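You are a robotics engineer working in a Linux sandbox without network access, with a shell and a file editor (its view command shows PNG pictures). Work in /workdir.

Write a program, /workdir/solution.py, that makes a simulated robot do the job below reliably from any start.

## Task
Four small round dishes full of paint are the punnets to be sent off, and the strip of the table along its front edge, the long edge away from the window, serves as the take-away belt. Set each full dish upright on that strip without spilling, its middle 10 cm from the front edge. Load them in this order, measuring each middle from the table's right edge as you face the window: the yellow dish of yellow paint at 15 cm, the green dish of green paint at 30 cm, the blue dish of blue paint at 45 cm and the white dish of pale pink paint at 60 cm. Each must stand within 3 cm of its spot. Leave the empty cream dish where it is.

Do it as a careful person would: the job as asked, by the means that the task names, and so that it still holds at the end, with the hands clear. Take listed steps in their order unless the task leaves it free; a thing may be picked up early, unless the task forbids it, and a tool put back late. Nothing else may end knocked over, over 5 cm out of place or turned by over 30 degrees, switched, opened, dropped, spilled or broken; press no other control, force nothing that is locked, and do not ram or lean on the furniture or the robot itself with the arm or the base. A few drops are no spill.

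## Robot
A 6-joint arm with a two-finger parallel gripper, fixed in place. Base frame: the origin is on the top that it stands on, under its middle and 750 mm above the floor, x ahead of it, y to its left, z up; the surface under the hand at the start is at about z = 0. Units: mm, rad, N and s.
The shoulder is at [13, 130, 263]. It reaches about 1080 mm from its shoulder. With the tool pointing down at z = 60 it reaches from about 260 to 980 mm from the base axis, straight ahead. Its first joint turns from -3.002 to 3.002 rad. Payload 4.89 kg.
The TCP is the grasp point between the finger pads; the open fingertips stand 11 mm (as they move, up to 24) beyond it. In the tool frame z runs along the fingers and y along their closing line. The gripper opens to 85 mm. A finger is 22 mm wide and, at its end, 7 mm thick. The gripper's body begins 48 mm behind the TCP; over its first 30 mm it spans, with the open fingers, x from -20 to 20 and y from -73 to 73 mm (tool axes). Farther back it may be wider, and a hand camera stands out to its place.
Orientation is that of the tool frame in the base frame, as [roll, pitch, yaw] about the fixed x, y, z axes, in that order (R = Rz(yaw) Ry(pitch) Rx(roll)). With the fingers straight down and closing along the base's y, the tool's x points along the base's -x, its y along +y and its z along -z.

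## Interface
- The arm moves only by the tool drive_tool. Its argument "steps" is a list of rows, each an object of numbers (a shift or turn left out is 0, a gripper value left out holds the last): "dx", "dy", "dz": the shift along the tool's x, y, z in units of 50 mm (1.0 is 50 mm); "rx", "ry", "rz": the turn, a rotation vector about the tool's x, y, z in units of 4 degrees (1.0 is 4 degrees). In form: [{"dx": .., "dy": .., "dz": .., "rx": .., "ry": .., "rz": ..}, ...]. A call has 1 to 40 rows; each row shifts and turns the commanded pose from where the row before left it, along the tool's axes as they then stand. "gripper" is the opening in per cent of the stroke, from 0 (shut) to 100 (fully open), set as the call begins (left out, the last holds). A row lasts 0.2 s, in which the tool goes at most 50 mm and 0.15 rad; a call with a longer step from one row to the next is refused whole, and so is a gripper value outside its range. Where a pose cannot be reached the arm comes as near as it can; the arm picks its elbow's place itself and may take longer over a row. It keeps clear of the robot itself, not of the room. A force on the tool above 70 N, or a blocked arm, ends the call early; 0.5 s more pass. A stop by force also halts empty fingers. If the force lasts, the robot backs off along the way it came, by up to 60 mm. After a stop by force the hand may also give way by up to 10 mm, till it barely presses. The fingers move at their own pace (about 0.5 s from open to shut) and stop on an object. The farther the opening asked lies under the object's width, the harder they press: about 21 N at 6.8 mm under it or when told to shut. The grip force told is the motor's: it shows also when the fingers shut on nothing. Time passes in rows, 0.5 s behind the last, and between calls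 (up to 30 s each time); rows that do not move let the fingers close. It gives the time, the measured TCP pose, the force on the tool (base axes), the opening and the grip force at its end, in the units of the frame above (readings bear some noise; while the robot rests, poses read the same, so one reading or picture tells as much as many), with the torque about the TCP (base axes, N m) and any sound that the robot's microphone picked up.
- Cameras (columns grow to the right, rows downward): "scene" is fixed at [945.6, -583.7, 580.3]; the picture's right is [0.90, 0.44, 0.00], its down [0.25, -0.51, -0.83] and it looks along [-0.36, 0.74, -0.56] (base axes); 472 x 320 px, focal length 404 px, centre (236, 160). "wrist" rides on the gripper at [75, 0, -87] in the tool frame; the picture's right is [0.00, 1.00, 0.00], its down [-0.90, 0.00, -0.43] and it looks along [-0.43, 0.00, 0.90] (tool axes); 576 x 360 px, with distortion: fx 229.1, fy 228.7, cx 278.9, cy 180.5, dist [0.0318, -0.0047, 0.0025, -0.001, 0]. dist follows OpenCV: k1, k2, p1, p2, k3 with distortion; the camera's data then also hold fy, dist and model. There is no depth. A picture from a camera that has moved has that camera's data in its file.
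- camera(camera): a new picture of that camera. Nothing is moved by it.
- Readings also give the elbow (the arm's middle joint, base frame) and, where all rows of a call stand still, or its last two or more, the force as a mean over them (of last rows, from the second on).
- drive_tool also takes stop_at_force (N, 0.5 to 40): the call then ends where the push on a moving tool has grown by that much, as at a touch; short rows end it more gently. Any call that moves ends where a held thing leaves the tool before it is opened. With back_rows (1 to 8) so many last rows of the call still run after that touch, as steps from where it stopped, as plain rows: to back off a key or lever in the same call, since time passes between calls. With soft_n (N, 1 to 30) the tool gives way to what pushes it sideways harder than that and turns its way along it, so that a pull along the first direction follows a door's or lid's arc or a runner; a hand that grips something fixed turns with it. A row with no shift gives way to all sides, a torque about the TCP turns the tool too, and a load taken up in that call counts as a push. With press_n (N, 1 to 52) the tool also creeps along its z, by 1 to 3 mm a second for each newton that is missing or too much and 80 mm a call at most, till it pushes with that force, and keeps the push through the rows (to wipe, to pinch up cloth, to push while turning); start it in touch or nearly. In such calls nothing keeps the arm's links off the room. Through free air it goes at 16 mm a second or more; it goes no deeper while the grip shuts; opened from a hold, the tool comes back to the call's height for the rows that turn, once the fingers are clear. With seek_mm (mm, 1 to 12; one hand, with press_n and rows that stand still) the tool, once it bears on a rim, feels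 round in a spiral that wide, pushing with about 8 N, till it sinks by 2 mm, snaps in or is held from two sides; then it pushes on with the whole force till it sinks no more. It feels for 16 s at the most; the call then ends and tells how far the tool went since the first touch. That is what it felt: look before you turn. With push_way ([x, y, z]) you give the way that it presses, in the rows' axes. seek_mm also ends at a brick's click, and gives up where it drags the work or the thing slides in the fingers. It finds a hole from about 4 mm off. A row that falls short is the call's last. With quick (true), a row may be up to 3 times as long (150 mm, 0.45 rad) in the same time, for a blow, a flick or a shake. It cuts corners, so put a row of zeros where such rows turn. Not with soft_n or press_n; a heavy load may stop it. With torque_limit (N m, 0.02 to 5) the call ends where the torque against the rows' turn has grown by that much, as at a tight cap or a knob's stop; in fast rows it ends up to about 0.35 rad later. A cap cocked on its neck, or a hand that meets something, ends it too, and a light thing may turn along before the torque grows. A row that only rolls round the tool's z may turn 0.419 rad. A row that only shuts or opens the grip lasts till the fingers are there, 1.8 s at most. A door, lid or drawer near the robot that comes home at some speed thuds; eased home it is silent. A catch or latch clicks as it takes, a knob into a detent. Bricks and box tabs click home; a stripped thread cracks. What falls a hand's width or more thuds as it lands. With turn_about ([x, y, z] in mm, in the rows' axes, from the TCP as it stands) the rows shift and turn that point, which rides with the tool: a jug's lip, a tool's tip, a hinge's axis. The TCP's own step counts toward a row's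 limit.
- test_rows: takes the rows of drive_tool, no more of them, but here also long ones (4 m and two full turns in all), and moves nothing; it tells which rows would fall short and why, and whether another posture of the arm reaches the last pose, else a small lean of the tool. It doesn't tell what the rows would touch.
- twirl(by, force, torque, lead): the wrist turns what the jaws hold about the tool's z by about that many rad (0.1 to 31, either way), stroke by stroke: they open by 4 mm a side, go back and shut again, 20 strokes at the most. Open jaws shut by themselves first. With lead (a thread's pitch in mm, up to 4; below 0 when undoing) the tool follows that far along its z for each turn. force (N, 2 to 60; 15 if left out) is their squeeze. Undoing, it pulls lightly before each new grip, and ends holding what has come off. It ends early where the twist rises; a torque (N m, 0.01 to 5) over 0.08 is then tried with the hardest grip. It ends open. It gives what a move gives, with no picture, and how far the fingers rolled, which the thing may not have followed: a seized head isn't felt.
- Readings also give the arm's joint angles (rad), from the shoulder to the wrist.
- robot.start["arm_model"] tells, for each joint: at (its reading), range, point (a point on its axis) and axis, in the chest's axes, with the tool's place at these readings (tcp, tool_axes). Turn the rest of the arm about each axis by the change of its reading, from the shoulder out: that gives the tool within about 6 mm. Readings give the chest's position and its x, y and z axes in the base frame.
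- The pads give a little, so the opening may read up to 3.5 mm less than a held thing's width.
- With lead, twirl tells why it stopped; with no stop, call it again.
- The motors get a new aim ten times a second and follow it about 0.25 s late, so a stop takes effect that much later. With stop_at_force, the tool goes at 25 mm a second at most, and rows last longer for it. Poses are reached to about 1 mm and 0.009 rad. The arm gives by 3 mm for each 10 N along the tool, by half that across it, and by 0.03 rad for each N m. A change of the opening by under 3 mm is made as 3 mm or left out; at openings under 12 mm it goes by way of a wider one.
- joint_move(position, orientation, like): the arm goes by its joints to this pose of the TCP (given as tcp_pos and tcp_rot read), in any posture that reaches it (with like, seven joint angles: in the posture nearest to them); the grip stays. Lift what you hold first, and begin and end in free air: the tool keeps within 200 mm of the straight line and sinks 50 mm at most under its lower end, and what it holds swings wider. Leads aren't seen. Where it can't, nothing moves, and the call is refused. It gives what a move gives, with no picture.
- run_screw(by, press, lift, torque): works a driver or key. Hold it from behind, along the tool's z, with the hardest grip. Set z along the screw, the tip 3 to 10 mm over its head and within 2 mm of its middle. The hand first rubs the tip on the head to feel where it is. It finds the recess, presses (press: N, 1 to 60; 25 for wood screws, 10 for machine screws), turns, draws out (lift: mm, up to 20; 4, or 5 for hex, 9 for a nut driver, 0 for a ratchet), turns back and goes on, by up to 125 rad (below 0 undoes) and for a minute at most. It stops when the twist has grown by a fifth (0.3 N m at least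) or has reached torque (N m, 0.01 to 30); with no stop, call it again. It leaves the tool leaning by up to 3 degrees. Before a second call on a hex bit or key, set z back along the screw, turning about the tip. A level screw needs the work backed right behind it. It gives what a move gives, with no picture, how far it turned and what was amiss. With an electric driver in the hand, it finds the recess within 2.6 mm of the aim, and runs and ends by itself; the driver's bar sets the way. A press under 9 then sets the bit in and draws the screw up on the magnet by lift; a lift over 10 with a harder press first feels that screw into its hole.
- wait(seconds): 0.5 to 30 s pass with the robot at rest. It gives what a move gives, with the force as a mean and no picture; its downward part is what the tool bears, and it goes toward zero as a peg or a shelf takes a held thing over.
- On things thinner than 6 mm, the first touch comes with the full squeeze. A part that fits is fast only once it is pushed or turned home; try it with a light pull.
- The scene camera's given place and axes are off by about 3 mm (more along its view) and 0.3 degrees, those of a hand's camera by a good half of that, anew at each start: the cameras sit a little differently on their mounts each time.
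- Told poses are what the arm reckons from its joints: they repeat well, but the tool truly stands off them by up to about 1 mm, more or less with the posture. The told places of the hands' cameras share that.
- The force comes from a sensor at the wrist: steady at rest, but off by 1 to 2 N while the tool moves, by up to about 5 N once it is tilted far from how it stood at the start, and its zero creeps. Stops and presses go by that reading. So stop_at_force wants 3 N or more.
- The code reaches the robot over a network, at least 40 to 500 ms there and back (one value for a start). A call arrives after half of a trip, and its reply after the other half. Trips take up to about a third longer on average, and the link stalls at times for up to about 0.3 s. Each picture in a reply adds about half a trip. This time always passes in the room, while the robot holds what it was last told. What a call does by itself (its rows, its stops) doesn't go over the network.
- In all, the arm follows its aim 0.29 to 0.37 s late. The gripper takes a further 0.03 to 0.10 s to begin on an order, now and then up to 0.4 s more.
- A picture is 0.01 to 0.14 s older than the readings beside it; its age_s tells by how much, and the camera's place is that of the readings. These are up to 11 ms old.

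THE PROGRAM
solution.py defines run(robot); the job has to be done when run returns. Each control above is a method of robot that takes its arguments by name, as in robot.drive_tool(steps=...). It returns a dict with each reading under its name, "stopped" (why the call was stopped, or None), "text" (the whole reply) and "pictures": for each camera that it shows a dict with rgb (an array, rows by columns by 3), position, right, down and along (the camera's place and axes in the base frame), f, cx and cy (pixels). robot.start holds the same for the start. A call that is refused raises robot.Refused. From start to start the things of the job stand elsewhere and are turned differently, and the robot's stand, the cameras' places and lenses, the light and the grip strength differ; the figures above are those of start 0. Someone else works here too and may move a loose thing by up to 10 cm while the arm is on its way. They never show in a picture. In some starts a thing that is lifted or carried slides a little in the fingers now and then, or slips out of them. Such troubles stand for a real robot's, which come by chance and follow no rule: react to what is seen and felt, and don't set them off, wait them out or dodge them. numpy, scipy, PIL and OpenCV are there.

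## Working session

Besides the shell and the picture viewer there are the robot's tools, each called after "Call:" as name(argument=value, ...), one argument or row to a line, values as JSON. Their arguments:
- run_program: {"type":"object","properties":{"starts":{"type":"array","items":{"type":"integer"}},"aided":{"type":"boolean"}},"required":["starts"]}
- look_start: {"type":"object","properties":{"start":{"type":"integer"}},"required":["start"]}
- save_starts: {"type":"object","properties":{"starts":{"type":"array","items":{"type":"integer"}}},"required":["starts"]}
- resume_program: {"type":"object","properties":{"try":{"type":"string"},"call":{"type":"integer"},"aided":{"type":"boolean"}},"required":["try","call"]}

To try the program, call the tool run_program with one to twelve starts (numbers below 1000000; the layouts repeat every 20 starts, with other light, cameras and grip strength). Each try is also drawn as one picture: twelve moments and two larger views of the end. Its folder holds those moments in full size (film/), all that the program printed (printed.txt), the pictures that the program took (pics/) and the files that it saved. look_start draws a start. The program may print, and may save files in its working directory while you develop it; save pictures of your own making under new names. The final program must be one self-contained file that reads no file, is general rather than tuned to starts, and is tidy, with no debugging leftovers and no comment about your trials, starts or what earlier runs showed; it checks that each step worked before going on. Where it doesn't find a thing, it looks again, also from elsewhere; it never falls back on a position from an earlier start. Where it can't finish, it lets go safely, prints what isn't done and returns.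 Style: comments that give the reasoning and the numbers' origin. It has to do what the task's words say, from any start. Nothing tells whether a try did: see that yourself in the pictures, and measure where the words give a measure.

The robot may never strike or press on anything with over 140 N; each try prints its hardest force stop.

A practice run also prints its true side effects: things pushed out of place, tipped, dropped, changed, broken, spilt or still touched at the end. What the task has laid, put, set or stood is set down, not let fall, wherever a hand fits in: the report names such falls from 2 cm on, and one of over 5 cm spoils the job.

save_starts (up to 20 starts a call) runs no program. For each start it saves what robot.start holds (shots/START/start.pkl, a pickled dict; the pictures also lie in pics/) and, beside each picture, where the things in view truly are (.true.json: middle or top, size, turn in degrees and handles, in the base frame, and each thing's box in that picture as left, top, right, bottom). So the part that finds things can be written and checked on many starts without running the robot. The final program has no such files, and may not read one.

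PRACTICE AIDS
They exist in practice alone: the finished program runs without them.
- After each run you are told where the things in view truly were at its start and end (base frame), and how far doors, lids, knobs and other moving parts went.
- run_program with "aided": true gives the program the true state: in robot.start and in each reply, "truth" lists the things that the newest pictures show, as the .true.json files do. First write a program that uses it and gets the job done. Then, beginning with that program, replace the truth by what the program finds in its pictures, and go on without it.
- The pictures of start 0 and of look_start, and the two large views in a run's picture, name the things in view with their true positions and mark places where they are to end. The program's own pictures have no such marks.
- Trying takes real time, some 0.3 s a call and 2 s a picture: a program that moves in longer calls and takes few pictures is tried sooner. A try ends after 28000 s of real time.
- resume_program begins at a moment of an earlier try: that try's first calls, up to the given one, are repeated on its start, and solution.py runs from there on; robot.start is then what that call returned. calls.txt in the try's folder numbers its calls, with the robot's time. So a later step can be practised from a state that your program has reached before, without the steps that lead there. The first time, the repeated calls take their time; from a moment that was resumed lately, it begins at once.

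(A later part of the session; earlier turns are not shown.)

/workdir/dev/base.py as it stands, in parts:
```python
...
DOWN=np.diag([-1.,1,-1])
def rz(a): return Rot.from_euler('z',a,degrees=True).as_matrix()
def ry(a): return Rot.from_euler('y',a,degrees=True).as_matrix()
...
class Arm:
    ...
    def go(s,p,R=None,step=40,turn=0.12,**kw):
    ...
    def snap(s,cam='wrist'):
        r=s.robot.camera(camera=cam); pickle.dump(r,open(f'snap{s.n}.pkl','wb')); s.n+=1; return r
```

View /workdir/dev/a.png

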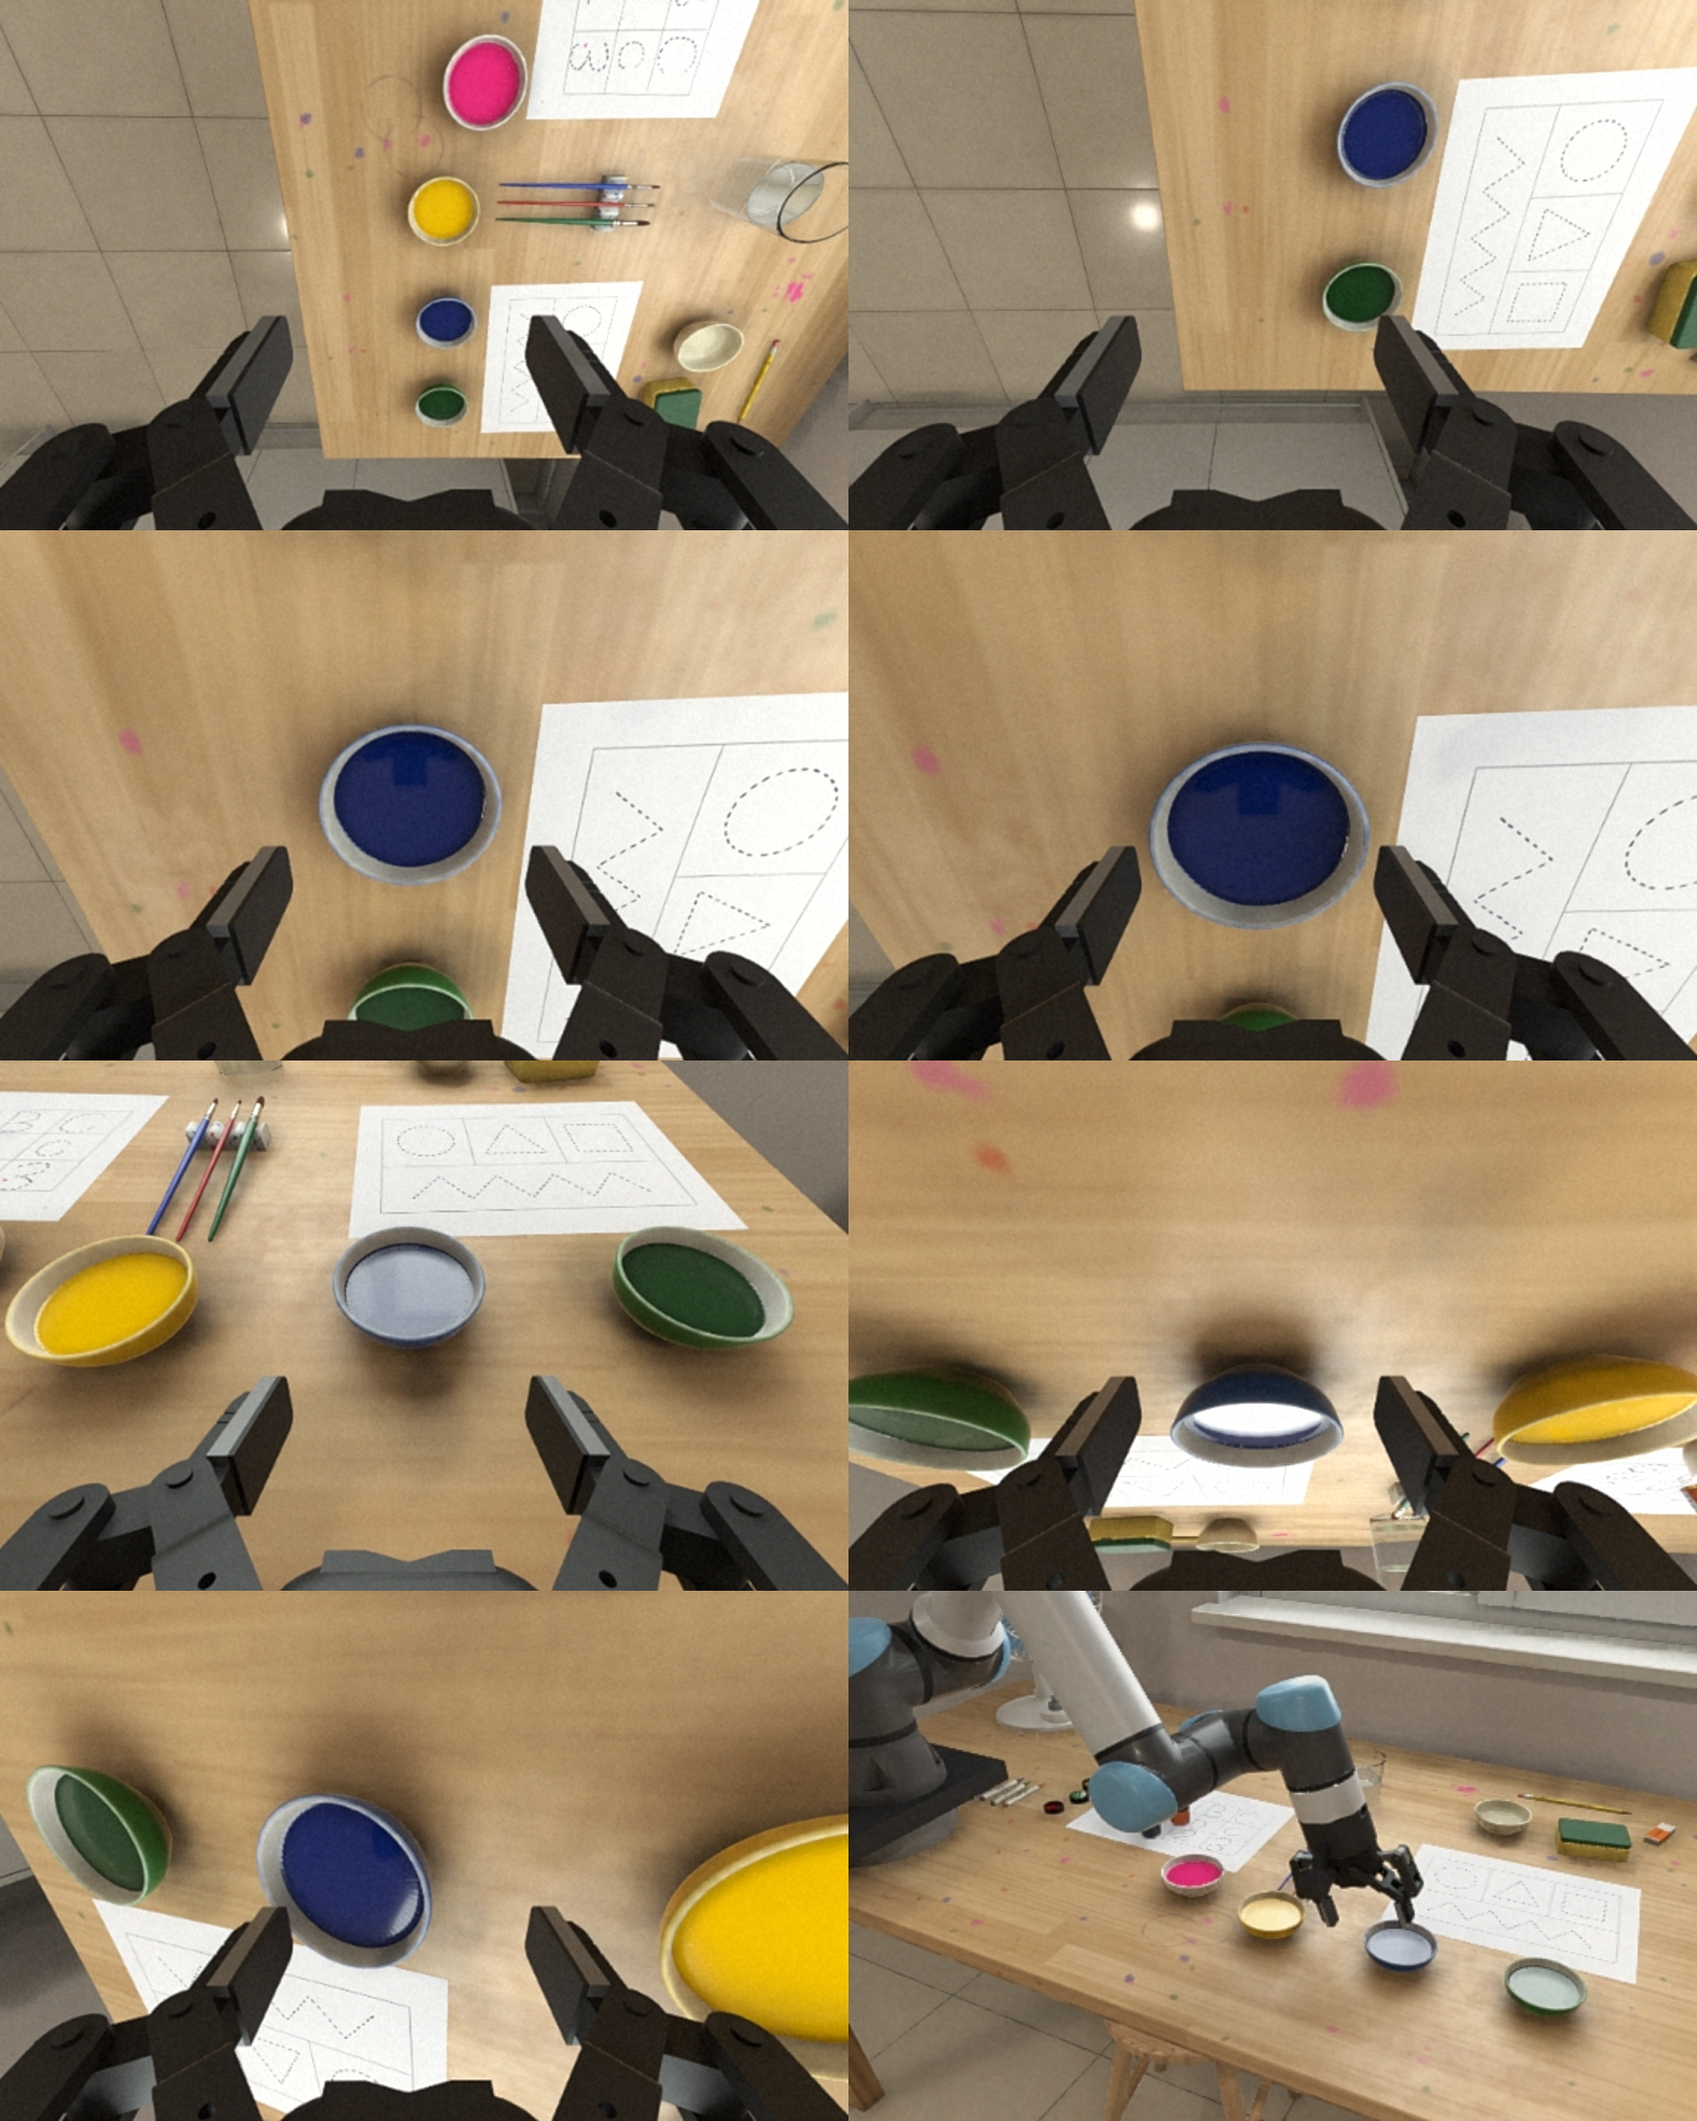

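```bash
cd /workdir; cat > dev/cam.py <<'E'
import numpy as np, cv2
def project(p,P):
    P=np.asarray(P,float); d=P-p['position']
    z=d@p['along']; x=d@p['right']/z; y=d@p['down']/z
    if 'dist' in p:
        k1,k2,p1,p2,k3=p['dist']; r2=x*x+y*y; f=1+k1*r2+k2*r2**2+k3*r2**3
        x,y=x*f+2*p1*x*y+p2*(r2+2*x*x), y*f+p1*(r2+2*y*y)+2*p2*x*y
    return np.stack([p['f']*x+p['cx'],p.get('fy',p['f'])*y+p['cy']],-1)
def rays(p,uv):
    K=np.array([[p['f'],0,p['cx']],[0,p.get('fy',p['f']),p['cy']],[0,0,1]])
    n=cv2.undistortPoints(np.asarray(uv,float).reshape(-1,1,2),K,np.array(p.get('dist',np.zeros(5)),float)).reshape(-1,2)
    return n[:,:1]*p['right']+n[:,1:]*p['down']+p['along']
def plane(p,uv,z):
    r=rays(p,uv); return p['position']+r*((z-p['position'][2])/r[:,2])[:,None]
def circ(c,r,z,n=180):
    a=np.linspace(0,2*np.pi,n); return np.stack([c[0]+r*np.cos(a),c[1]+r*np.sin(a),z+0*a],-1)
def ortho(p,x0,x1,y0,y1,z,s):
    X,Y=np.meshgrid(np.arange(x0,x1,s),np.arange(y1,y0,-s))
    uv=project(p,np.stack([X,Y,z+0*X],-1)).astype(np.float32)
    return cv2.remap(p['rgb'],uv[...,0],uv[...,1],cv2.INTER_CUBIC)
E
cat > dev/geo.py <<'E'
import sys; sys.path.insert(0,'dev')
from cam import *
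import pickle
from PIL import Image
S=[pickle.load(open(f'runs/002_start0/snap{i}.pkl','rb'))['pictures']['wrist'] for i in range(7)]
print('corner',plane(S[0],[[330/1.5,465/1.5]],0),plane(S[1],[[(1204-863)/1.5,396/1.5]],0))
out=[]
for i,c in ((3,(800,50)),(4,(800,50)),(5,(800,50)),(5,(960,50)),(5,(640,40)),(6,(800,50))):
    p=S[i]; k=6
    uv=project(p,[c[0],c[1],20]); u0,v0=int(uv[0]-80),int(uv[1]-65)
    u0=min(max(u0,0),576-160); 
    im=cv2.resize(p['rgb'][v0:v0+130,u0:u0+160],None,fx=k,fy=k,interpolation=cv2.INTER_CUBIC)
    for r,z,col in ((42.5,30,(255,0,0)),(36.5,19,(0,255,0)),(22,0,(255,0,255))):
        q=(project(p,circ(c,r,z,60))-[u0,v0]+0.5)*k-0.5
        for a in q: cv2.circle(im,(int(a[0]),int(a[1])),1,col,-1)
    out.append(im)
Image.fromarray(np.vstack([np.hstack(out[i:i+2]) for i in (0,2,4)])).resize((1440,1755)).save('dev/a.png')
E
python3 dev/geo.py
```

```text
corner [[1111.54532826 -159.94641954    0.        ]] [[1115.44068424 -161.27940722    0.        ]]
```

View /workdir/dev/a.png

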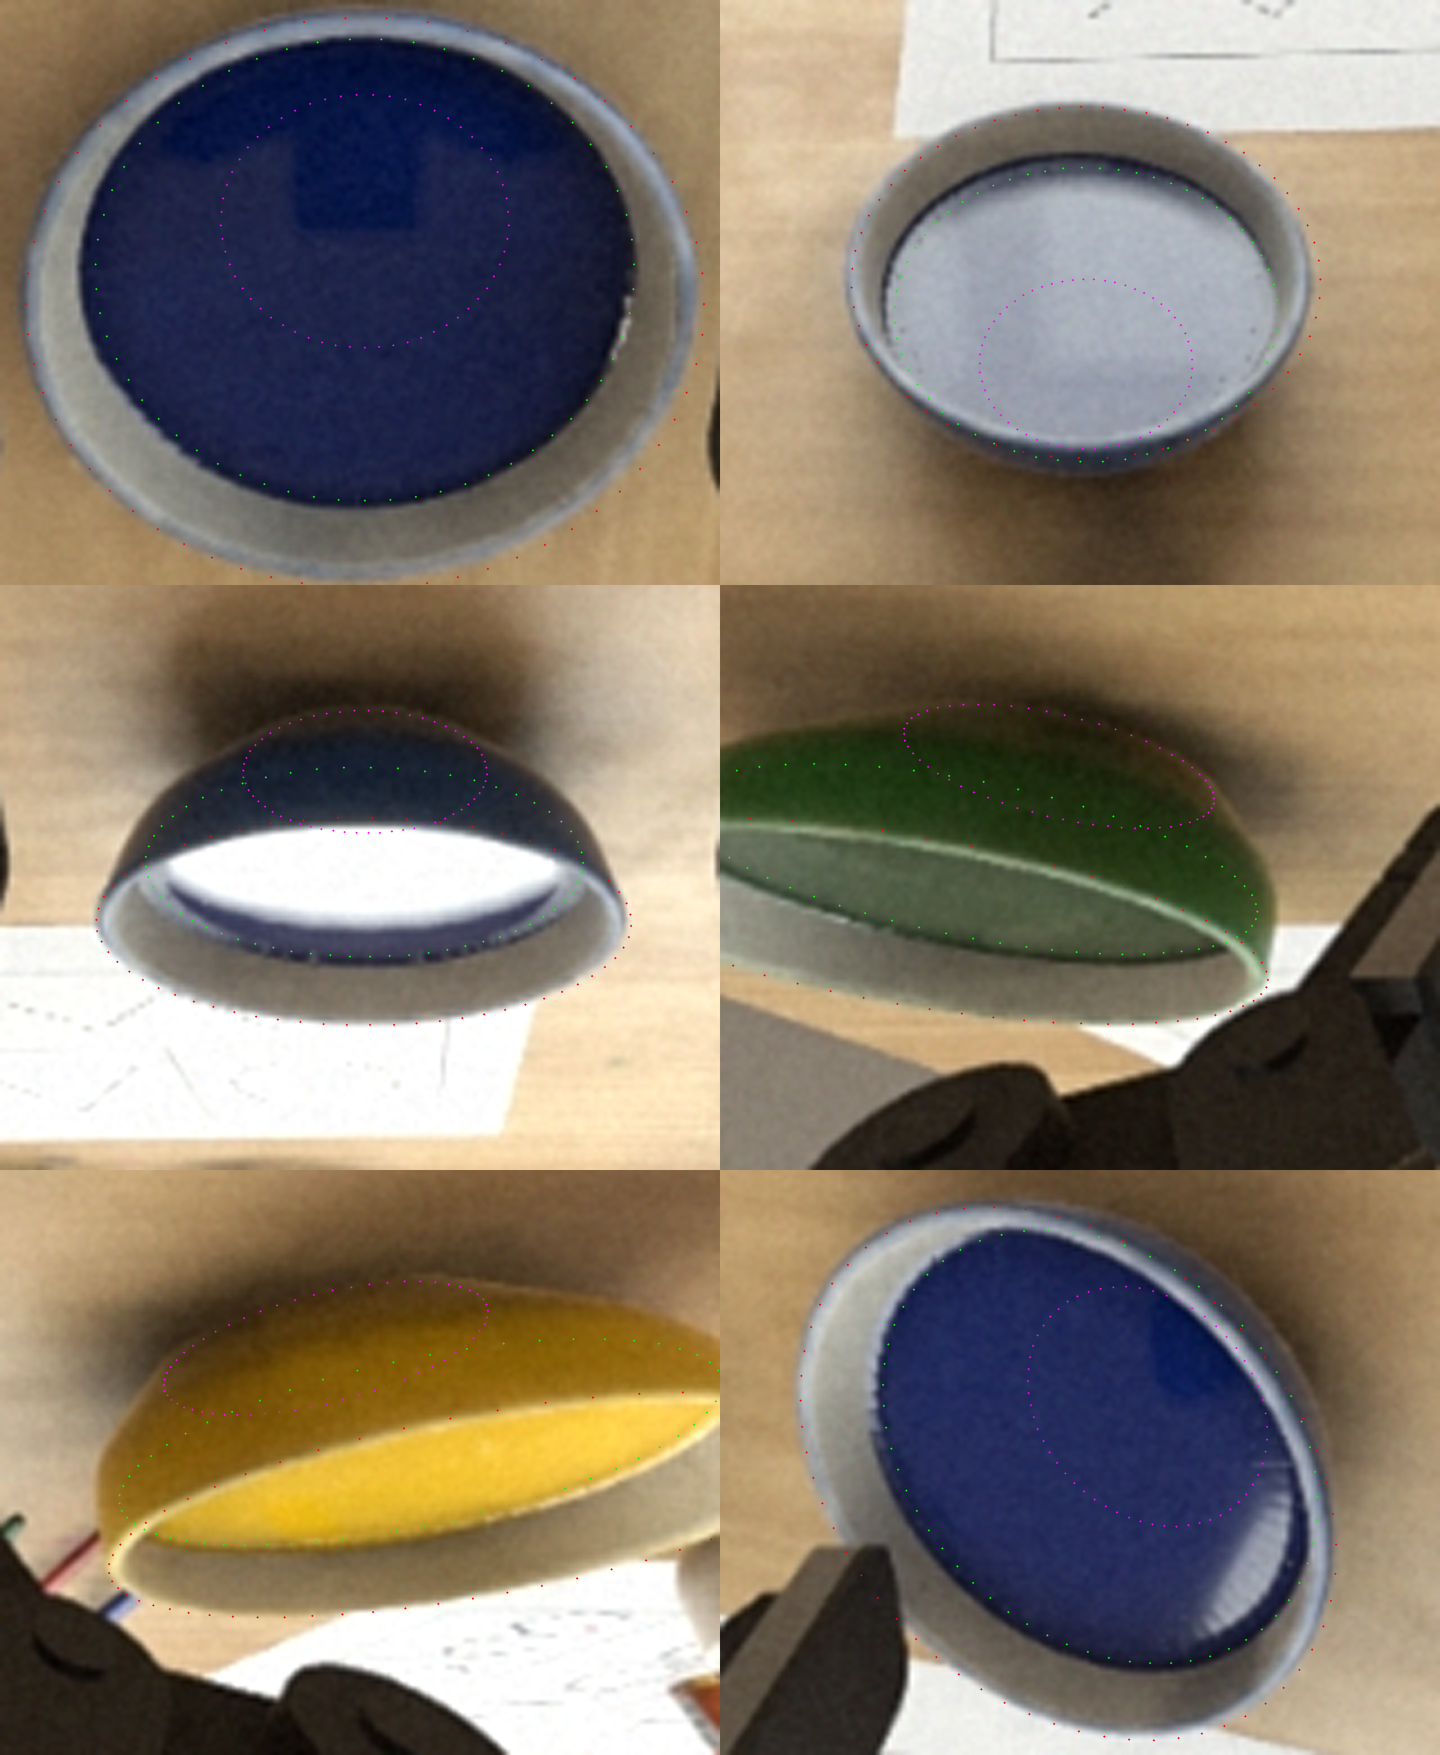

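```bash
cd /workdir; cat dev/base.py > solution.py; cat >> solution.py <<'E'
def dish(r,near):
    ds=[t for t in r['truth'] if t['name']=='mixing dish'] if isinstance(r['truth'],list) else [t for t in r['truth']['things'] if t['name']=='mixing dish']
    t=min(ds,key=lambda t:np.hypot(t['centre'][0]-near[0],t['centre'][1]-near[1]))
    return t
def show(tag,t): print('   ',tag,{k:v for k,v in t.items() if k not in('name','box')})
def run(robot):
    a=Arm(robot)
    Z=[dict(dx=0)]
    a.go([720,-70,120],rz(-90)@DOWN)
    # finger length
    for g in (0,25):
        a.go([720,-70,32],gripper=g)
        r=a.go([720,-70,15],step=1,stop_at_force=4)
        print(r['text'])
        a.go([720,-70,40]); a.snap()
    c=np.array([800,50.])
    for tilt,tipz in ((17,21.5),(10,21.5),(24,21.5),(17,17)):
        print('=== tilt',tilt,tipz)
        R=ry(-tilt)@rz(-90)@DOWN; z=R[:,2]
        rad=40.6-(30-tipz)*np.tan(np.radians(17))
        tip=np.array([c[0]-rad,c[1],tipz]); g=tip-24*z
        a.go([a.p[0],a.p[1],90],gripper=25)
        a.go(g-35*z,R); a.snap()
        a.go(g,step=5,stop_at_force=5); 
        r=a.go(g); 
        r=robot.drive_tool(steps=Z*4,gripper=0); print(r['tcp_pos'],r['wrist_force'],r['wrist_torque'],r['gripper_width'],r['finger_force'])
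        r=a.snap(); show('shut',dish(r,c))
        a.go(g+[0,0,10],step=2); r=a.snap(); show('up',dish(r,c)); a.snap('scene')
        r=robot.wait(seconds=3); print(r['wrist_force'],r['wrist_torque'],r['gripper_width'])
        a.go(g+[0,-40,10],step=8); r=a.snap(); show('moved',dish(r,c))
        a.go(g+[0,0,10],step=8)
        a.go(g,step=2)
        r=robot.drive_tool(steps=Z*3,gripper=25)
        a.go(g-35*z,step=8); r=a.snap(); t=dish(r,c); show('free',t); c=np.array(t['centre'][:2])
E
```

```text
(no output)
```

Call:
run_program(
  starts=[0],
  aided=true,
)

```text
start 0: the program ran to its end; ended at 102 s after 81 calls; force stops 0; side effects: none; picture: runs/003_start0/film.png
truly, at the start (base frame, mm): mixing dish middle [640.0, 40.0, 15.0], turned 0.0 degrees; painting table top [400.0, 250.0, 0.0], turned 0.0 degrees; mixing dish middle [960.0, 50.0, 15.0], turned 0.0 degrees; mixing dish middle [800.0, 50.0, 15.0], turned 0.0 degrees; mixing dish middle [507.0, 76.0, 15.0], turned 9.0 degrees; jar cap middle [394.0, 222.0, 33.0], turned -122.0 degrees; paint jar middle [394.0, 222.0, 18.0], turned -122.0 degrees; jar cap middle [376.0, 169.0, 33.0], turned 35.0 degrees; letter worksheet middle [391.0, 237.0, 0.0], its own corners [[243.0, 132.0, 0.0], [540.0, 132.0, 0.0], [540.0, 342.0, 0.0], [243.0, 342.0, 0.0]], 100% lying open; paint jar middle [376.0, 169.0, 18.0], turned 35.0 degrees; paint jar middle [313.0, 289.0, 18.0], turned 0.0 degrees; paint jar middle [314.0, 253.0, 18.0], turned 0.0 degrees; rinsing glass middle [615.0, 400.0, 46.0], turned 0.0 degrees; paint jar middle [315.0, 220.0, 18.0], turned 0.0 degrees; round brush middle [613.0, 201.0, 10.0], turned 90.0 degrees; paint jar middle [316.0, 187.0, 18.0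], turned 0.0 degrees
truly, at the end (base frame, mm): mixing dish middle [640.0, 40.0, 15.0], turned 0.0 degrees; painting table top [400.0, 250.0, 0.0], turned 0.0 degrees; mixing dish middle [960.0, 50.0, 15.0], turned 0.0 degrees; mixing dish middle [798.0, 51.0, 15.0], turned -4.0 degrees; mixing dish middle [507.0, 76.0, 15.0], turned 9.0 degrees; thick brush middle [657.0, 201.0, 11.0], turned 90.0 degrees; fine brush middle [635.0, 201.0, 9.0], turned 90.0 degrees; shape worksheet middle [900.0, 225.0, 0.0], its own corners [[755.0, 115.0, 0.0], [1052.0, 125.0, 0.0], [1045.0, 335.0, 0.0], [748.0, 325.0, 0.0]], 100% lying open; rinsing glass middle [615.0, 400.0, 46.0], turned 0.0 degrees; jar cap middle [376.0, 169.0, 33.0], turned 35.0 degrees; mixing dish middle [840.0, 425.0, 15.0], turned 0.0 degrees; paint jar middle [376.0, 169.0, 18.0], turned 35.0 degrees; jar cap middle [394.0, 222.0, 33.0], turned -122.0 degrees; paint jar middle [394.0, 222.0, 18.0], turned -122.0 degrees; letter worksheet middle [391.0, 237.0, 0.0], its own corners [[243.0, 132.0, 0.0], [540.0, 132.0, 0.0], [540.0, 342.0, 0.0], [243.0, 342.0, 0.0]], 100% lying open; sponge middle [970.0, 420.0, 16.0]
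 [750.2  10.   53.4] err [-0.4 -0.4 -0.5] [-0.11  0.3   0.01] None F [0.9, 0.0, -1.6] [0.02, 0.17, 0.0] w 5.3 19.5 t 73.3 []
    moved {'centre': [798.0, 10.0, 28.0], 'size': [85.0, 83.0, 30.0], 'yaw': -4.0, 'tilt': 6, 'foot_top_z': [8.0, 48.0]}
go [750.2  50.   53.4] err [-0.1  0.  -0.3] [-0.    0.02  0.01] None F [0.5, -0.3, -1.0] [0.06, 0.11, 0.02] w 5.3 18.6 t 75.1 []
go [750.2  50.   43.4] err [-0.1 -0.2 -0.9] [0.11 0.02 0.01] None F [1.1, -0.1, -1.2] [0.03, 0.19, 0.0] w 5.3 19.2 t 76.9 []
go [736.   50.   75.4] err [-0.2 -0.1 -0.3] [0.11 0.02 0.01] None F [1.5, 0.6, -0.5] [-0.05, 0.16, -0.05] w 20.9 0.2 t 80.2 []
    free {'centre': [799.0, 51.0, 15.0], 'size': [85.0, 83.0, 30.0], 'yaw': -4.0, 'tilt': 0, 'foot_top_z': [0.0, 30.0]}
=== tilt 17 17
go [736.  50.  90.] err [-0.5 -0.2 -0.6] [0.11 0.02 0.01] None F [0.9, -0.2, -0.3] [0.05, 0.09, 0.0] w 20.9 0.0 t 81.3 []
go [745.1  51.   73.4] err [-0.3  0.  -0.1] [-0.17  0.12  0.01] None F [0.5, 0.0, 0.3] [0.01, 0.07, 0.0] w 20.9 0.0 t 82.4 []
go [755.4  51.   40. ] err [-0.1 -0.5 -0.3] [-0.17  0.01  0.01] None F [0.8, 0.7, 0.6] [-0.08, 0.12, -0.04] w 20.9 0.0 t 84.7 []
go [755.4  51.   40. ] err [-0.2 -0.6 -0.4] [-0.17  0.01  0.01] None F [0.6, 0.8, 0.5] [-0.1, 0.09, -0.03] w 20.9 0.0 t 85.6 []
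[755.3, 50.4, 40.0] [1.8, 1.3, 1.6] [-0.15, 0.05, -0.06] 5.3 19.0
    shut {'centre': [799.0, 51.0, 16.0], 'size': [85.0, 83.0, 30.0], 'yaw': -4.0, 'tilt': 2, 'foot_top_z': [-1.0, 33.0]}
go [755.4  51.   50. ] err [-0.1  0.1 -0.4] [-0.17  0.12  0.01] None F [0.2, 0.2, -1.3] [0.0, 0.08, -0.02] w 5.3 19.0 t 89.3 []
    up {'centre': [799.0, 52.0, 25.0], 'size': [85.0, 83.0, 30.0], 'yaw': -4.0, 'tilt': 1, 'foot_top_z': [9.0, 41.0]}
[0.3, 0.0, -1.4] [0.02, 0.08, -0.01] 5.3
go [755.4  11.   50. ] err [-0.4 -0.3 -1.2] [-0.17  0.12  0.01] None F [-0.1, 0.9, -2.0] [-0.11, 0.02, -0.06] w 5.3 19.3 t 94.8 []
    moved {'centre': [798.0, 11.0, 24.0], 'size': [85.0, 83.0, 30.0], 'yaw': -4.0, 'tilt': 1, 'foot_top_z': [8.0, 40.0]}
go [755.4  51.   50. ] err [-0.8 -0.7 -1.2] [-0.17  0.12  0.01] None F [0.8, 0.2, -1.4] [-0.01, 0.14, -0.02] w 5.3 19.0 t 96.7 []
go [755.4  51.   40. ] err [-0.5 -0.8  0.5] [-0.17  0.01  0.01] None F [0.6, 0.0, 0.8] [0.02, 0.13, 0.0] w 5.3 19.0 t 98.5 []
go [745.1  51.   73.4] err [-0.2 -0.1 -0.9] [-0.17  0.01  0.01] None F [0.8, 0.7, -0.9] [-0.08, 0.06, -0.05] w 20.9 0.0 t 101.8 []
    free {'centre': [798.0, 51.0, 15.0], 'size': [85.0, 83.0, 30.0], 'yaw': -4.0, 'tilt': 0, 'foot_top_z': [0.0, 30.0]}
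```

```bash
cd /workdir; cat $(ls -d runs/* | tail -1)/printed.txt | cut -c1-220
```

```text
go [720 -70 120] err [-0.3 -0.5  1.1] [ 0.11 -0.21 -0.22] None F [-0.1, 0.1, 0.2] [-0.02, -0.01, 0.0] w 85.1 0.1 t 3.5 []
go [720 -70  32] err [ 0.2 -0.5  1.2] [-0.   -0.21 -0.22] None F [0.3, -0.5, 0.5] [0.08, 0.04, 0.0] w 0.0 16.2 t 4.9 []
go [720 -70  15] err [ 0.2 -0.5  9. ] [-0.   -0.21 -0.22] stopped in row 11: the force on the tool changed by as much as was asked; the commanded pose now lies on the row's line, as far along as the tool got F [0.2, 0.0,
t: 7.7
tcp_pos: [720.2, -70.5, 24.0]
tcp_rot: [3.138, 0.0, 1.567]
wrist_force: [0.2, 0.0, 0.6]
wrist_torque: [-0.02, 0.0, 0.01]
gripper_width: 0.0
finger_force: 16.6
joint angles: [-0.311, 0.777, 0.0, 1.669, 2.447, 1.569, 1.264]
elbow: [345.9, -84.1, 565.9]
joints allow a turn about the tool's z of: [1.745, -4.189]
chest position: [0.0, 0.0, 263.2]
chest axes: [[1.0, 0.0, 0.0], [0.0, 1.0, 0.0], [0.0, 0.0, 1.0]]
stopped in row 11: the force on the tool changed by as much as was asked; the commanded pose now lies on the row's line, as far along as the tool got
go [720 -70  40] err [-0.6  0.8 -0.3] [ 0.11 -0.   -0.  ] None F [0.8, -0.3, -0.4] [0.05, 0.12, -0.01] w 0.0 16.9 t 8.7 []
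go [720 -70  32] err [-0.3  0.5  0.4] [0. 0. 0.] None F [0.5, -0.1, 0.7] [0.03, 0.06, 0.0] w 20.9 0.0 t 9.8 []
go [720 -70  15] err [-0.1  0.6  9.3] [ 0.    0.11 -0.  ] stopped in row 11: the force on the tool changed by as much as was asked; the commanded pose now lies on the row's line, as far along as the tool got F [-0.3, -0.
t: 12.6
tcp_pos: [719.9, -69.4, 24.3]
tcp_rot: [3.14, 0.0, 1.567]
wrist_force: [-0.3, -0.5, 1.1]
wrist_torque: [0.08, 0.03, 0.0]
gripper_width: 21.3
finger_force: 0.4
joint angles: [-0.309, 0.775, 0.0, 1.669, 2.447, 1.569, 1.265]
elbow: [345.8, -83.9, 566.8]
joints allow a turn about the tool's z of: [1.745, -4.189]
chest position: [0.0, 0.0, 263.2]
chest axes: [[1.0, 0.0, 0.0], [0.0, 1.0, 0.0], [0.0, 0.0, 1.0]]
stopped in row 11: the force on the tool changed by as much as was asked; the commanded pose now lies on the row's line, as far along as the tool got
go [720 -70  40] err [ 0.4 -0.2 -0.7] [ 0.11 -0.12 -0.  ] None F [0.2, 0.1, -0.3] [0.0, 0.03, -0.01] w 20.9 0.1 t 13.6 []
=== tilt 17 21.5
go [720. -70.  90.] err [ 0.1  0.1 -0.7] [ 0.11 -0.12 -0.  ] None F [-0.3, -0.4, -0.5] [0.07, -0.05, -0.01] w 20.9 0.0 t 14.8 []
go [744.7  50.   77.9] err [-0.2 -0.2  0.2] [-0.    0.18  0.01] None F [1.2, 0.6, 0.5] [-0.06, 0.16, -0.03] w 20.9 0.0 t 16.5 []
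go [755.   50.   44.5] err [-0.3 -0.6  0.3] [0.11 0.12 0.01] None F [0.8, -0.6, -0.1] [0.09, 0.1, 0.03] w 20.9 0.1 t 18.8 []
go [755.   50.   44.5] err [-0.4 -0.6  0.2] [0.11 0.12 0.01] None F [0.6, -0.6, -0.1] [0.08, 0.08, 0.03] w 20.9 0.0 t 19.7 []
[754.5, 49.4, 44.8] [0.3, 0.0, 0.7] [0.05, 0.11, 0.01] 5.3 19.9
    shut {'centre': [799.0, 50.0, 15.0], 'size': [85.0, 83.0, 30.0], 'yaw': -1.0, 'tilt': 1, 'foot_top_z': [0.0, 31.0]}
go [755.   50.   54.5] err [-0.6 -0.7 -0.5] [0.11 0.18 0.01] None F [0.8, 0.5, -1.9] [-0.05, 0.14, -0.03] w 5.3 19.0 t 23.3 []
    up {'centre': [799.0, 49.0, 25.0], 'size': [85.0, 83.0, 30.0], 'yaw': -1.0, 'tilt': 1, 'foot_top_z': [9.0, 40.0]}
[1.1, 0.4, -1.7] [-0.04, 0.19, -0.03] 5.3
go [755.   10.   54.5] err [-0.2 -0.3 -0.5] [0.11 0.18 0.01] None F [1.0, 0.2, -1.4] [-0.02, 0.18, -0.02] w 5.3 19.1 t 28.9 []
    moved {'centre': [799.0, 10.0, 25.0], 'size': [85.0, 83.0, 30.0], 'yaw': -1.0, 'tilt': 1, 'foot_top_z': [9.0, 40.0]}
go [755.   50.   54.5] err [-0.4 -0.4 -0.6] [0.11 0.29 0.01] None F [0.8, 0.1, -1.8] [-0.01, 0.13, 0.0] w 5.3 19.0 t 30.8 []
go [755.   50.   44.5] err [-0.8  0.   2.5] [-0.    0.12  0.01] None F [-1.6, 0.9, 4.6] [-0.06, 0.07, -0.03] w 5.3 18.8 t 32.5 []
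go [744.7  50.   77.9] err [-0.6 -0.1 -0.6] [0.11 0.12 0.01] None F [0.9, -0.1, -1.1] [0.02, 0.06, -0.01] w 20.9 0.1 t 36.2 []
    free {'centre': [800.0, 50.0, 15.0], 'size': [85.0, 83.0, 30.0], 'yaw': -3.0, 'tilt': 0, 'foot_top_z': [0.0, 30.0]}
=== tilt 10 21.5
go [744.7  50.   90. ] err [-0.8 -0.4 -0.6] [0.11 0.12 0.01] None F [1.0, -0.3, -0.6] [0.06, 0.11, 0.0] w 20.9 0.1 t 37.3 []
go [751.8  50.   79.6] err [-0.5 -0.6 -0.3] [-0.    0.11  0.01] None F [-0.1, 0.5, 0.6] [-0.06, -0.02, -0.03] w 20.9 0.1 t 38.5 []
go [757.8  50.   45.1] err [-0.6 -0.3 -0.5] [ 0.   -0.    0.01] None F [0.0, 0.3, 0.2] [-0.02, 0.0, -0.01] w 20.9 0.1 t 40.9 []
go [757.8  50.   45.1] err [-0.7 -0.3 -0.5] [ 0.   -0.    0.01] None F [0.3, 0.1, 0.3] [0.02, 0.04, 0.0] w 20.9 0.0 t 41.9 []
[757.3, 49.7, 45.6] [0.1, 0.4, 3.1] [0.0, -0.24, 0.0] 5.7 19.8
    shut {'centre': [799.0, 50.0, 15.0], 'size': [85.0, 83.0, 30.0], 'yaw': -3.0, 'tilt': 1, 'foot_top_z': [0.0, 31.0]}
go [757.8  50.   55.1] err [-1.1 -0.3 -0.7] [-0.    0.11  0.01] None F [0.7, 0.2, -1.2] [-0.02, 0.15, -0.01] w 5.3 19.0 t 45.5 []
    up {'centre': [797.0, 50.0, 21.0], 'size': [85.0, 83.0, 30.0], 'yaw': -4.0, 'tilt': 6, 'foot_top_z': [2.0, 40.0]}
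[0.2, 0.0, -1.4] [0.02, 0.05, -0.01] 5.3
go [757.8  10.   55.1] err [-0.8 -0.7 -0.2] [-0.    0.11  0.01] None F [0.1, 0.7, -1.4] [-0.1, 0.06, -0.03] w 5.3 18.9 t 51.1 []
    moved {'centre': [798.0, 10.0, 22.0], 'size': [85.0, 83.0, 30.0], 'yaw': -4.0, 'tilt': 6, 'foot_top_z': [2.0, 41.0]}
go [757.8  50.   55.1] err [-0.8 -0.1 -0. ] [-0.    0.11  0.01] None F [1.0, 0.2, -1.7] [-0.01, 0.17, -0.01] w 5.3 18.8 t 53.0 []
go [757.8  50.   45.1] err [-0.6 -0.3  2. ] [ 0.   -0.29  0.01] None F [-1.1, 0.1, 3.4] [0.01, -0.05, 0.0] w 5.3 19.2 t 54.7 []
go [751.8  50.   79.6] err [-0.2 -0.5 -0.3] [-0.23 -0.    0.01] None F [0.6, 0.3, -0.1] [-0.02, 0.06, -0.01] w 20.9 0.0 t 58.4 []
    free {'centre': [798.0, 50.0, 15.0], 'size': [85.0, 83.0, 30.0], 'yaw': -4.0, 'tilt': 0, 'foot_top_z': [0.0, 30.0]}
=== tilt 24 21.5
go [751.8  50.   90. ] err [-0.3 -0.8 -0.5] [-0.23 -0.    0.01] None F [0.3, 0.0, 0.3] [0.02, 0.04, -0.02] w 20.9 0.1 t 59.5 []
go [736.   50.   75.4] err [-0.6  0.   0.1] [-0.11  0.19  0.01] None F [1.1, 0.1, -0.5] [0.01, 0.08, 0.0] w 20.9 0.0 t 60.9 []
go [750.2  50.   43.4] err [-0.9 -0.6 -0.5] [-0.11  0.19  0.01] None F [0.9, 0.2, -0.3] [0.0, 0.09, -0.01] w 20.9 0.1 t 63.1 []
go [750.2  50.   43.4] err [-1.  -0.5 -0.5] [-0.11  0.19  0.01] None F [0.8, 0.0, -0.5] [0.02, 0.06, 0.0] w 20.9 0.1 t 64.1 []
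[749.2, 49.5, 42.5] [0.6, 0.0, -0.1] [0.02, 0.12, 0.0] 5.3 19.6
    shut {'centre': [797.0, 50.0, 18.0], 'size': [85.0, 83.0, 30.0], 'yaw': -4.0, 'tilt': 6, 'foot_top_z': [-2.0, 38.0]}
go [750.2  50.   53.4] err [-0.8 -0.7 -0.5] [-0.11  0.3   0.01] None F [1.0, 0.1, -2.2] [0.02, 0.14, -0.02] w 5.3 18.5 t 67.7 []
    up {'centre': [797.0, 50.0, 28.0], 'size': [85.0, 83.0, 30.0], 'yaw': -4.0, 'tilt': 6, 'foot_top_z': [8.0, 48.0]}
[1.3, 0.1, -2.1] [0.01, 0.18, -0.03] 5.3
go [750.2  10.   53.4] err [-0.4 -0.4 -0.5] [-0.11  0.3   0.01] None F [0.9, 0.0, -1.6] [0.02, 0.17, 0.0] w 5.3 19.5 t 73.3 []
    moved {'centre': [798.0, 10.0, 28.0], 'size': [85.0, 83.0, 30.0], 'yaw': -4.0, 'tilt': 6, 'foot_top_z': [8.0, 48.0]}
go [750.2  50.   53.4] err [-0.1  0.  -0.3] [-0.    0.02  0.01] None F [0.5, -0.3, -1.0] [0.06, 0.11, 0.02] w 5.3 18.6 t 75.1 []
go [750.2  50.   43.4] err [-0.1 -0.2 -0.9] [0.11 0.02 0.01] None F [1.1, -0.1, -1.2] [0.03, 0.19, 0.0] w 5.3 19.2 t 76.9 []
go [736.   50.   75.4] err [-0.2 -0.1 -0.3] [0.11 0.02 0.01] None F [1.5, 0.6, -0.5] [-0.05, 0.16, -0.05] w 20.9 0.2 t 80.2 []
    free {'centre': [799.0, 51.0, 15.0], 'size': [85.0, 83.0, 30.0], 'yaw': -4.0, 'tilt': 0, 'foot_top_z': [0.0, 30.0]}
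=== tilt 17 17
go [736.  50.  90.] err [-0.5 -0.2 -0.6] [0.11 0.02 0.01] None F [0.9, -0.2, -0.3] [0.05, 0.09, 0.0] w 20.9 0.0 t 81.3 []
go [745.1  51.   73.4] err [-0.3  0.  -0.1] [-0.17  0.12  0.01] None F [0.5, 0.0, 0.3] [0.01, 0.07, 0.0] w 20.9 0.0 t 82.4 []
go [755.4  51.   40. ] err [-0.1 -0.5 -0.3] [-0.17  0.01  0.01] None F [0.8, 0.7, 0.6] [-0.08, 0.12, -0.04] w 20.9 0.0 t 84.7 []
go [755.4  51.   40. ] err [-0.2 -0.6 -0.4] [-0.17  0.01  0.01] None F [0.6, 0.8, 0.5] [-0.1, 0.09, -0.03] w 20.9 0.0 t 85.6 []
[755.3, 50.4, 40.0] [1.8, 1.3, 1.6] [-0.15, 0.05, -0.06] 5.3 19.0
    shut {'centre': [799.0, 51.0, 16.0], 'size': [85.0, 83.0, 30.0], 'yaw': -4.0, 'tilt': 2, 'foot_top_z': [-1.0, 33.0]}
go [755.4  51.   50. ] err [-0.1  0.1 -0.4] [-0.17  0.12  0.01] None F [0.2, 0.2, -1.3] [0.0, 0.08, -0.02] w 5.3 19.0 t 89.3 []
    up {'centre': [799.0, 52.0, 25.0], 'size': [85.0, 83.0, 30.0], 'yaw': -4.0, 'tilt': 1, 'foot_top_z': [9.0, 41.0]}
[0.3, 0.0, -1.4] [0.02, 0.08, -0.01] 5.3
go [755.4  11.   50. ] err [-0.4 -0.3 -1.2] [-0.17  0.12  0.01] None F [-0.1, 0.9, -2.0] [-0.11, 0.02, -0.06] w 5.3 19.3 t 94.8 []
    moved {'centre': [798.0, 11.0, 24.0], 'size': [85.0, 83.0, 30.0], 'yaw': -4.0, 'tilt': 1, 'foot_top_z': [8.0, 40.0]}
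go [755.4  51.   50. ] err [-0.8 -0.7 -1.2] [-0.17  0.12  0.01] None F [0.8, 0.2, -1.4] [-0.01, 0.14, -0.02] w 5.3 19.0 t 96.7 []
go [755.4  51.   40. ] err [-0.5 -0.8  0.5] [-0.17  0.01  0.01] None F [0.6, 0.0, 0.8] [0.02, 0.13, 0.0] w 5.3 19.0 t 98.5 []
go [745.1  51.   73.4] err [-0.2 -0.1 -0.9] [-0.17  0.01  0.01] None F [0.8, 0.7, -0.9] [-0.08, 0.06, -0.05] w 20.9 0.0 t 101.8 []
    free {'centre': [798.0, 51.0, 15.0], 'size': [85.0, 83.0, 30.0], 'yaw': -4.0, 'tilt': 0, 'foot_top_z': [0.0, 30.0]}
```

```bash
cd /workdir; python3 -c "
import pickle,numpy as np,cv2
from PIL import Image
ims=[]
for i in (0,2,3,4,7,10):
    im=pickle.load(open(f'runs/003_start0/snap{i}.pkl','rb'))['pictures']['wrist']['rgb']
    ims.append(cv2.resize(im,None,fx=1.4,fy=1.4,interpolation=cv2.INTER_CUBIC))
Image.fromarray(np.vstack([np.hstack(ims[i:i+2]) for i in (0,2,4)])).save('dev/a.png')
"
```

```text
(no output)
```

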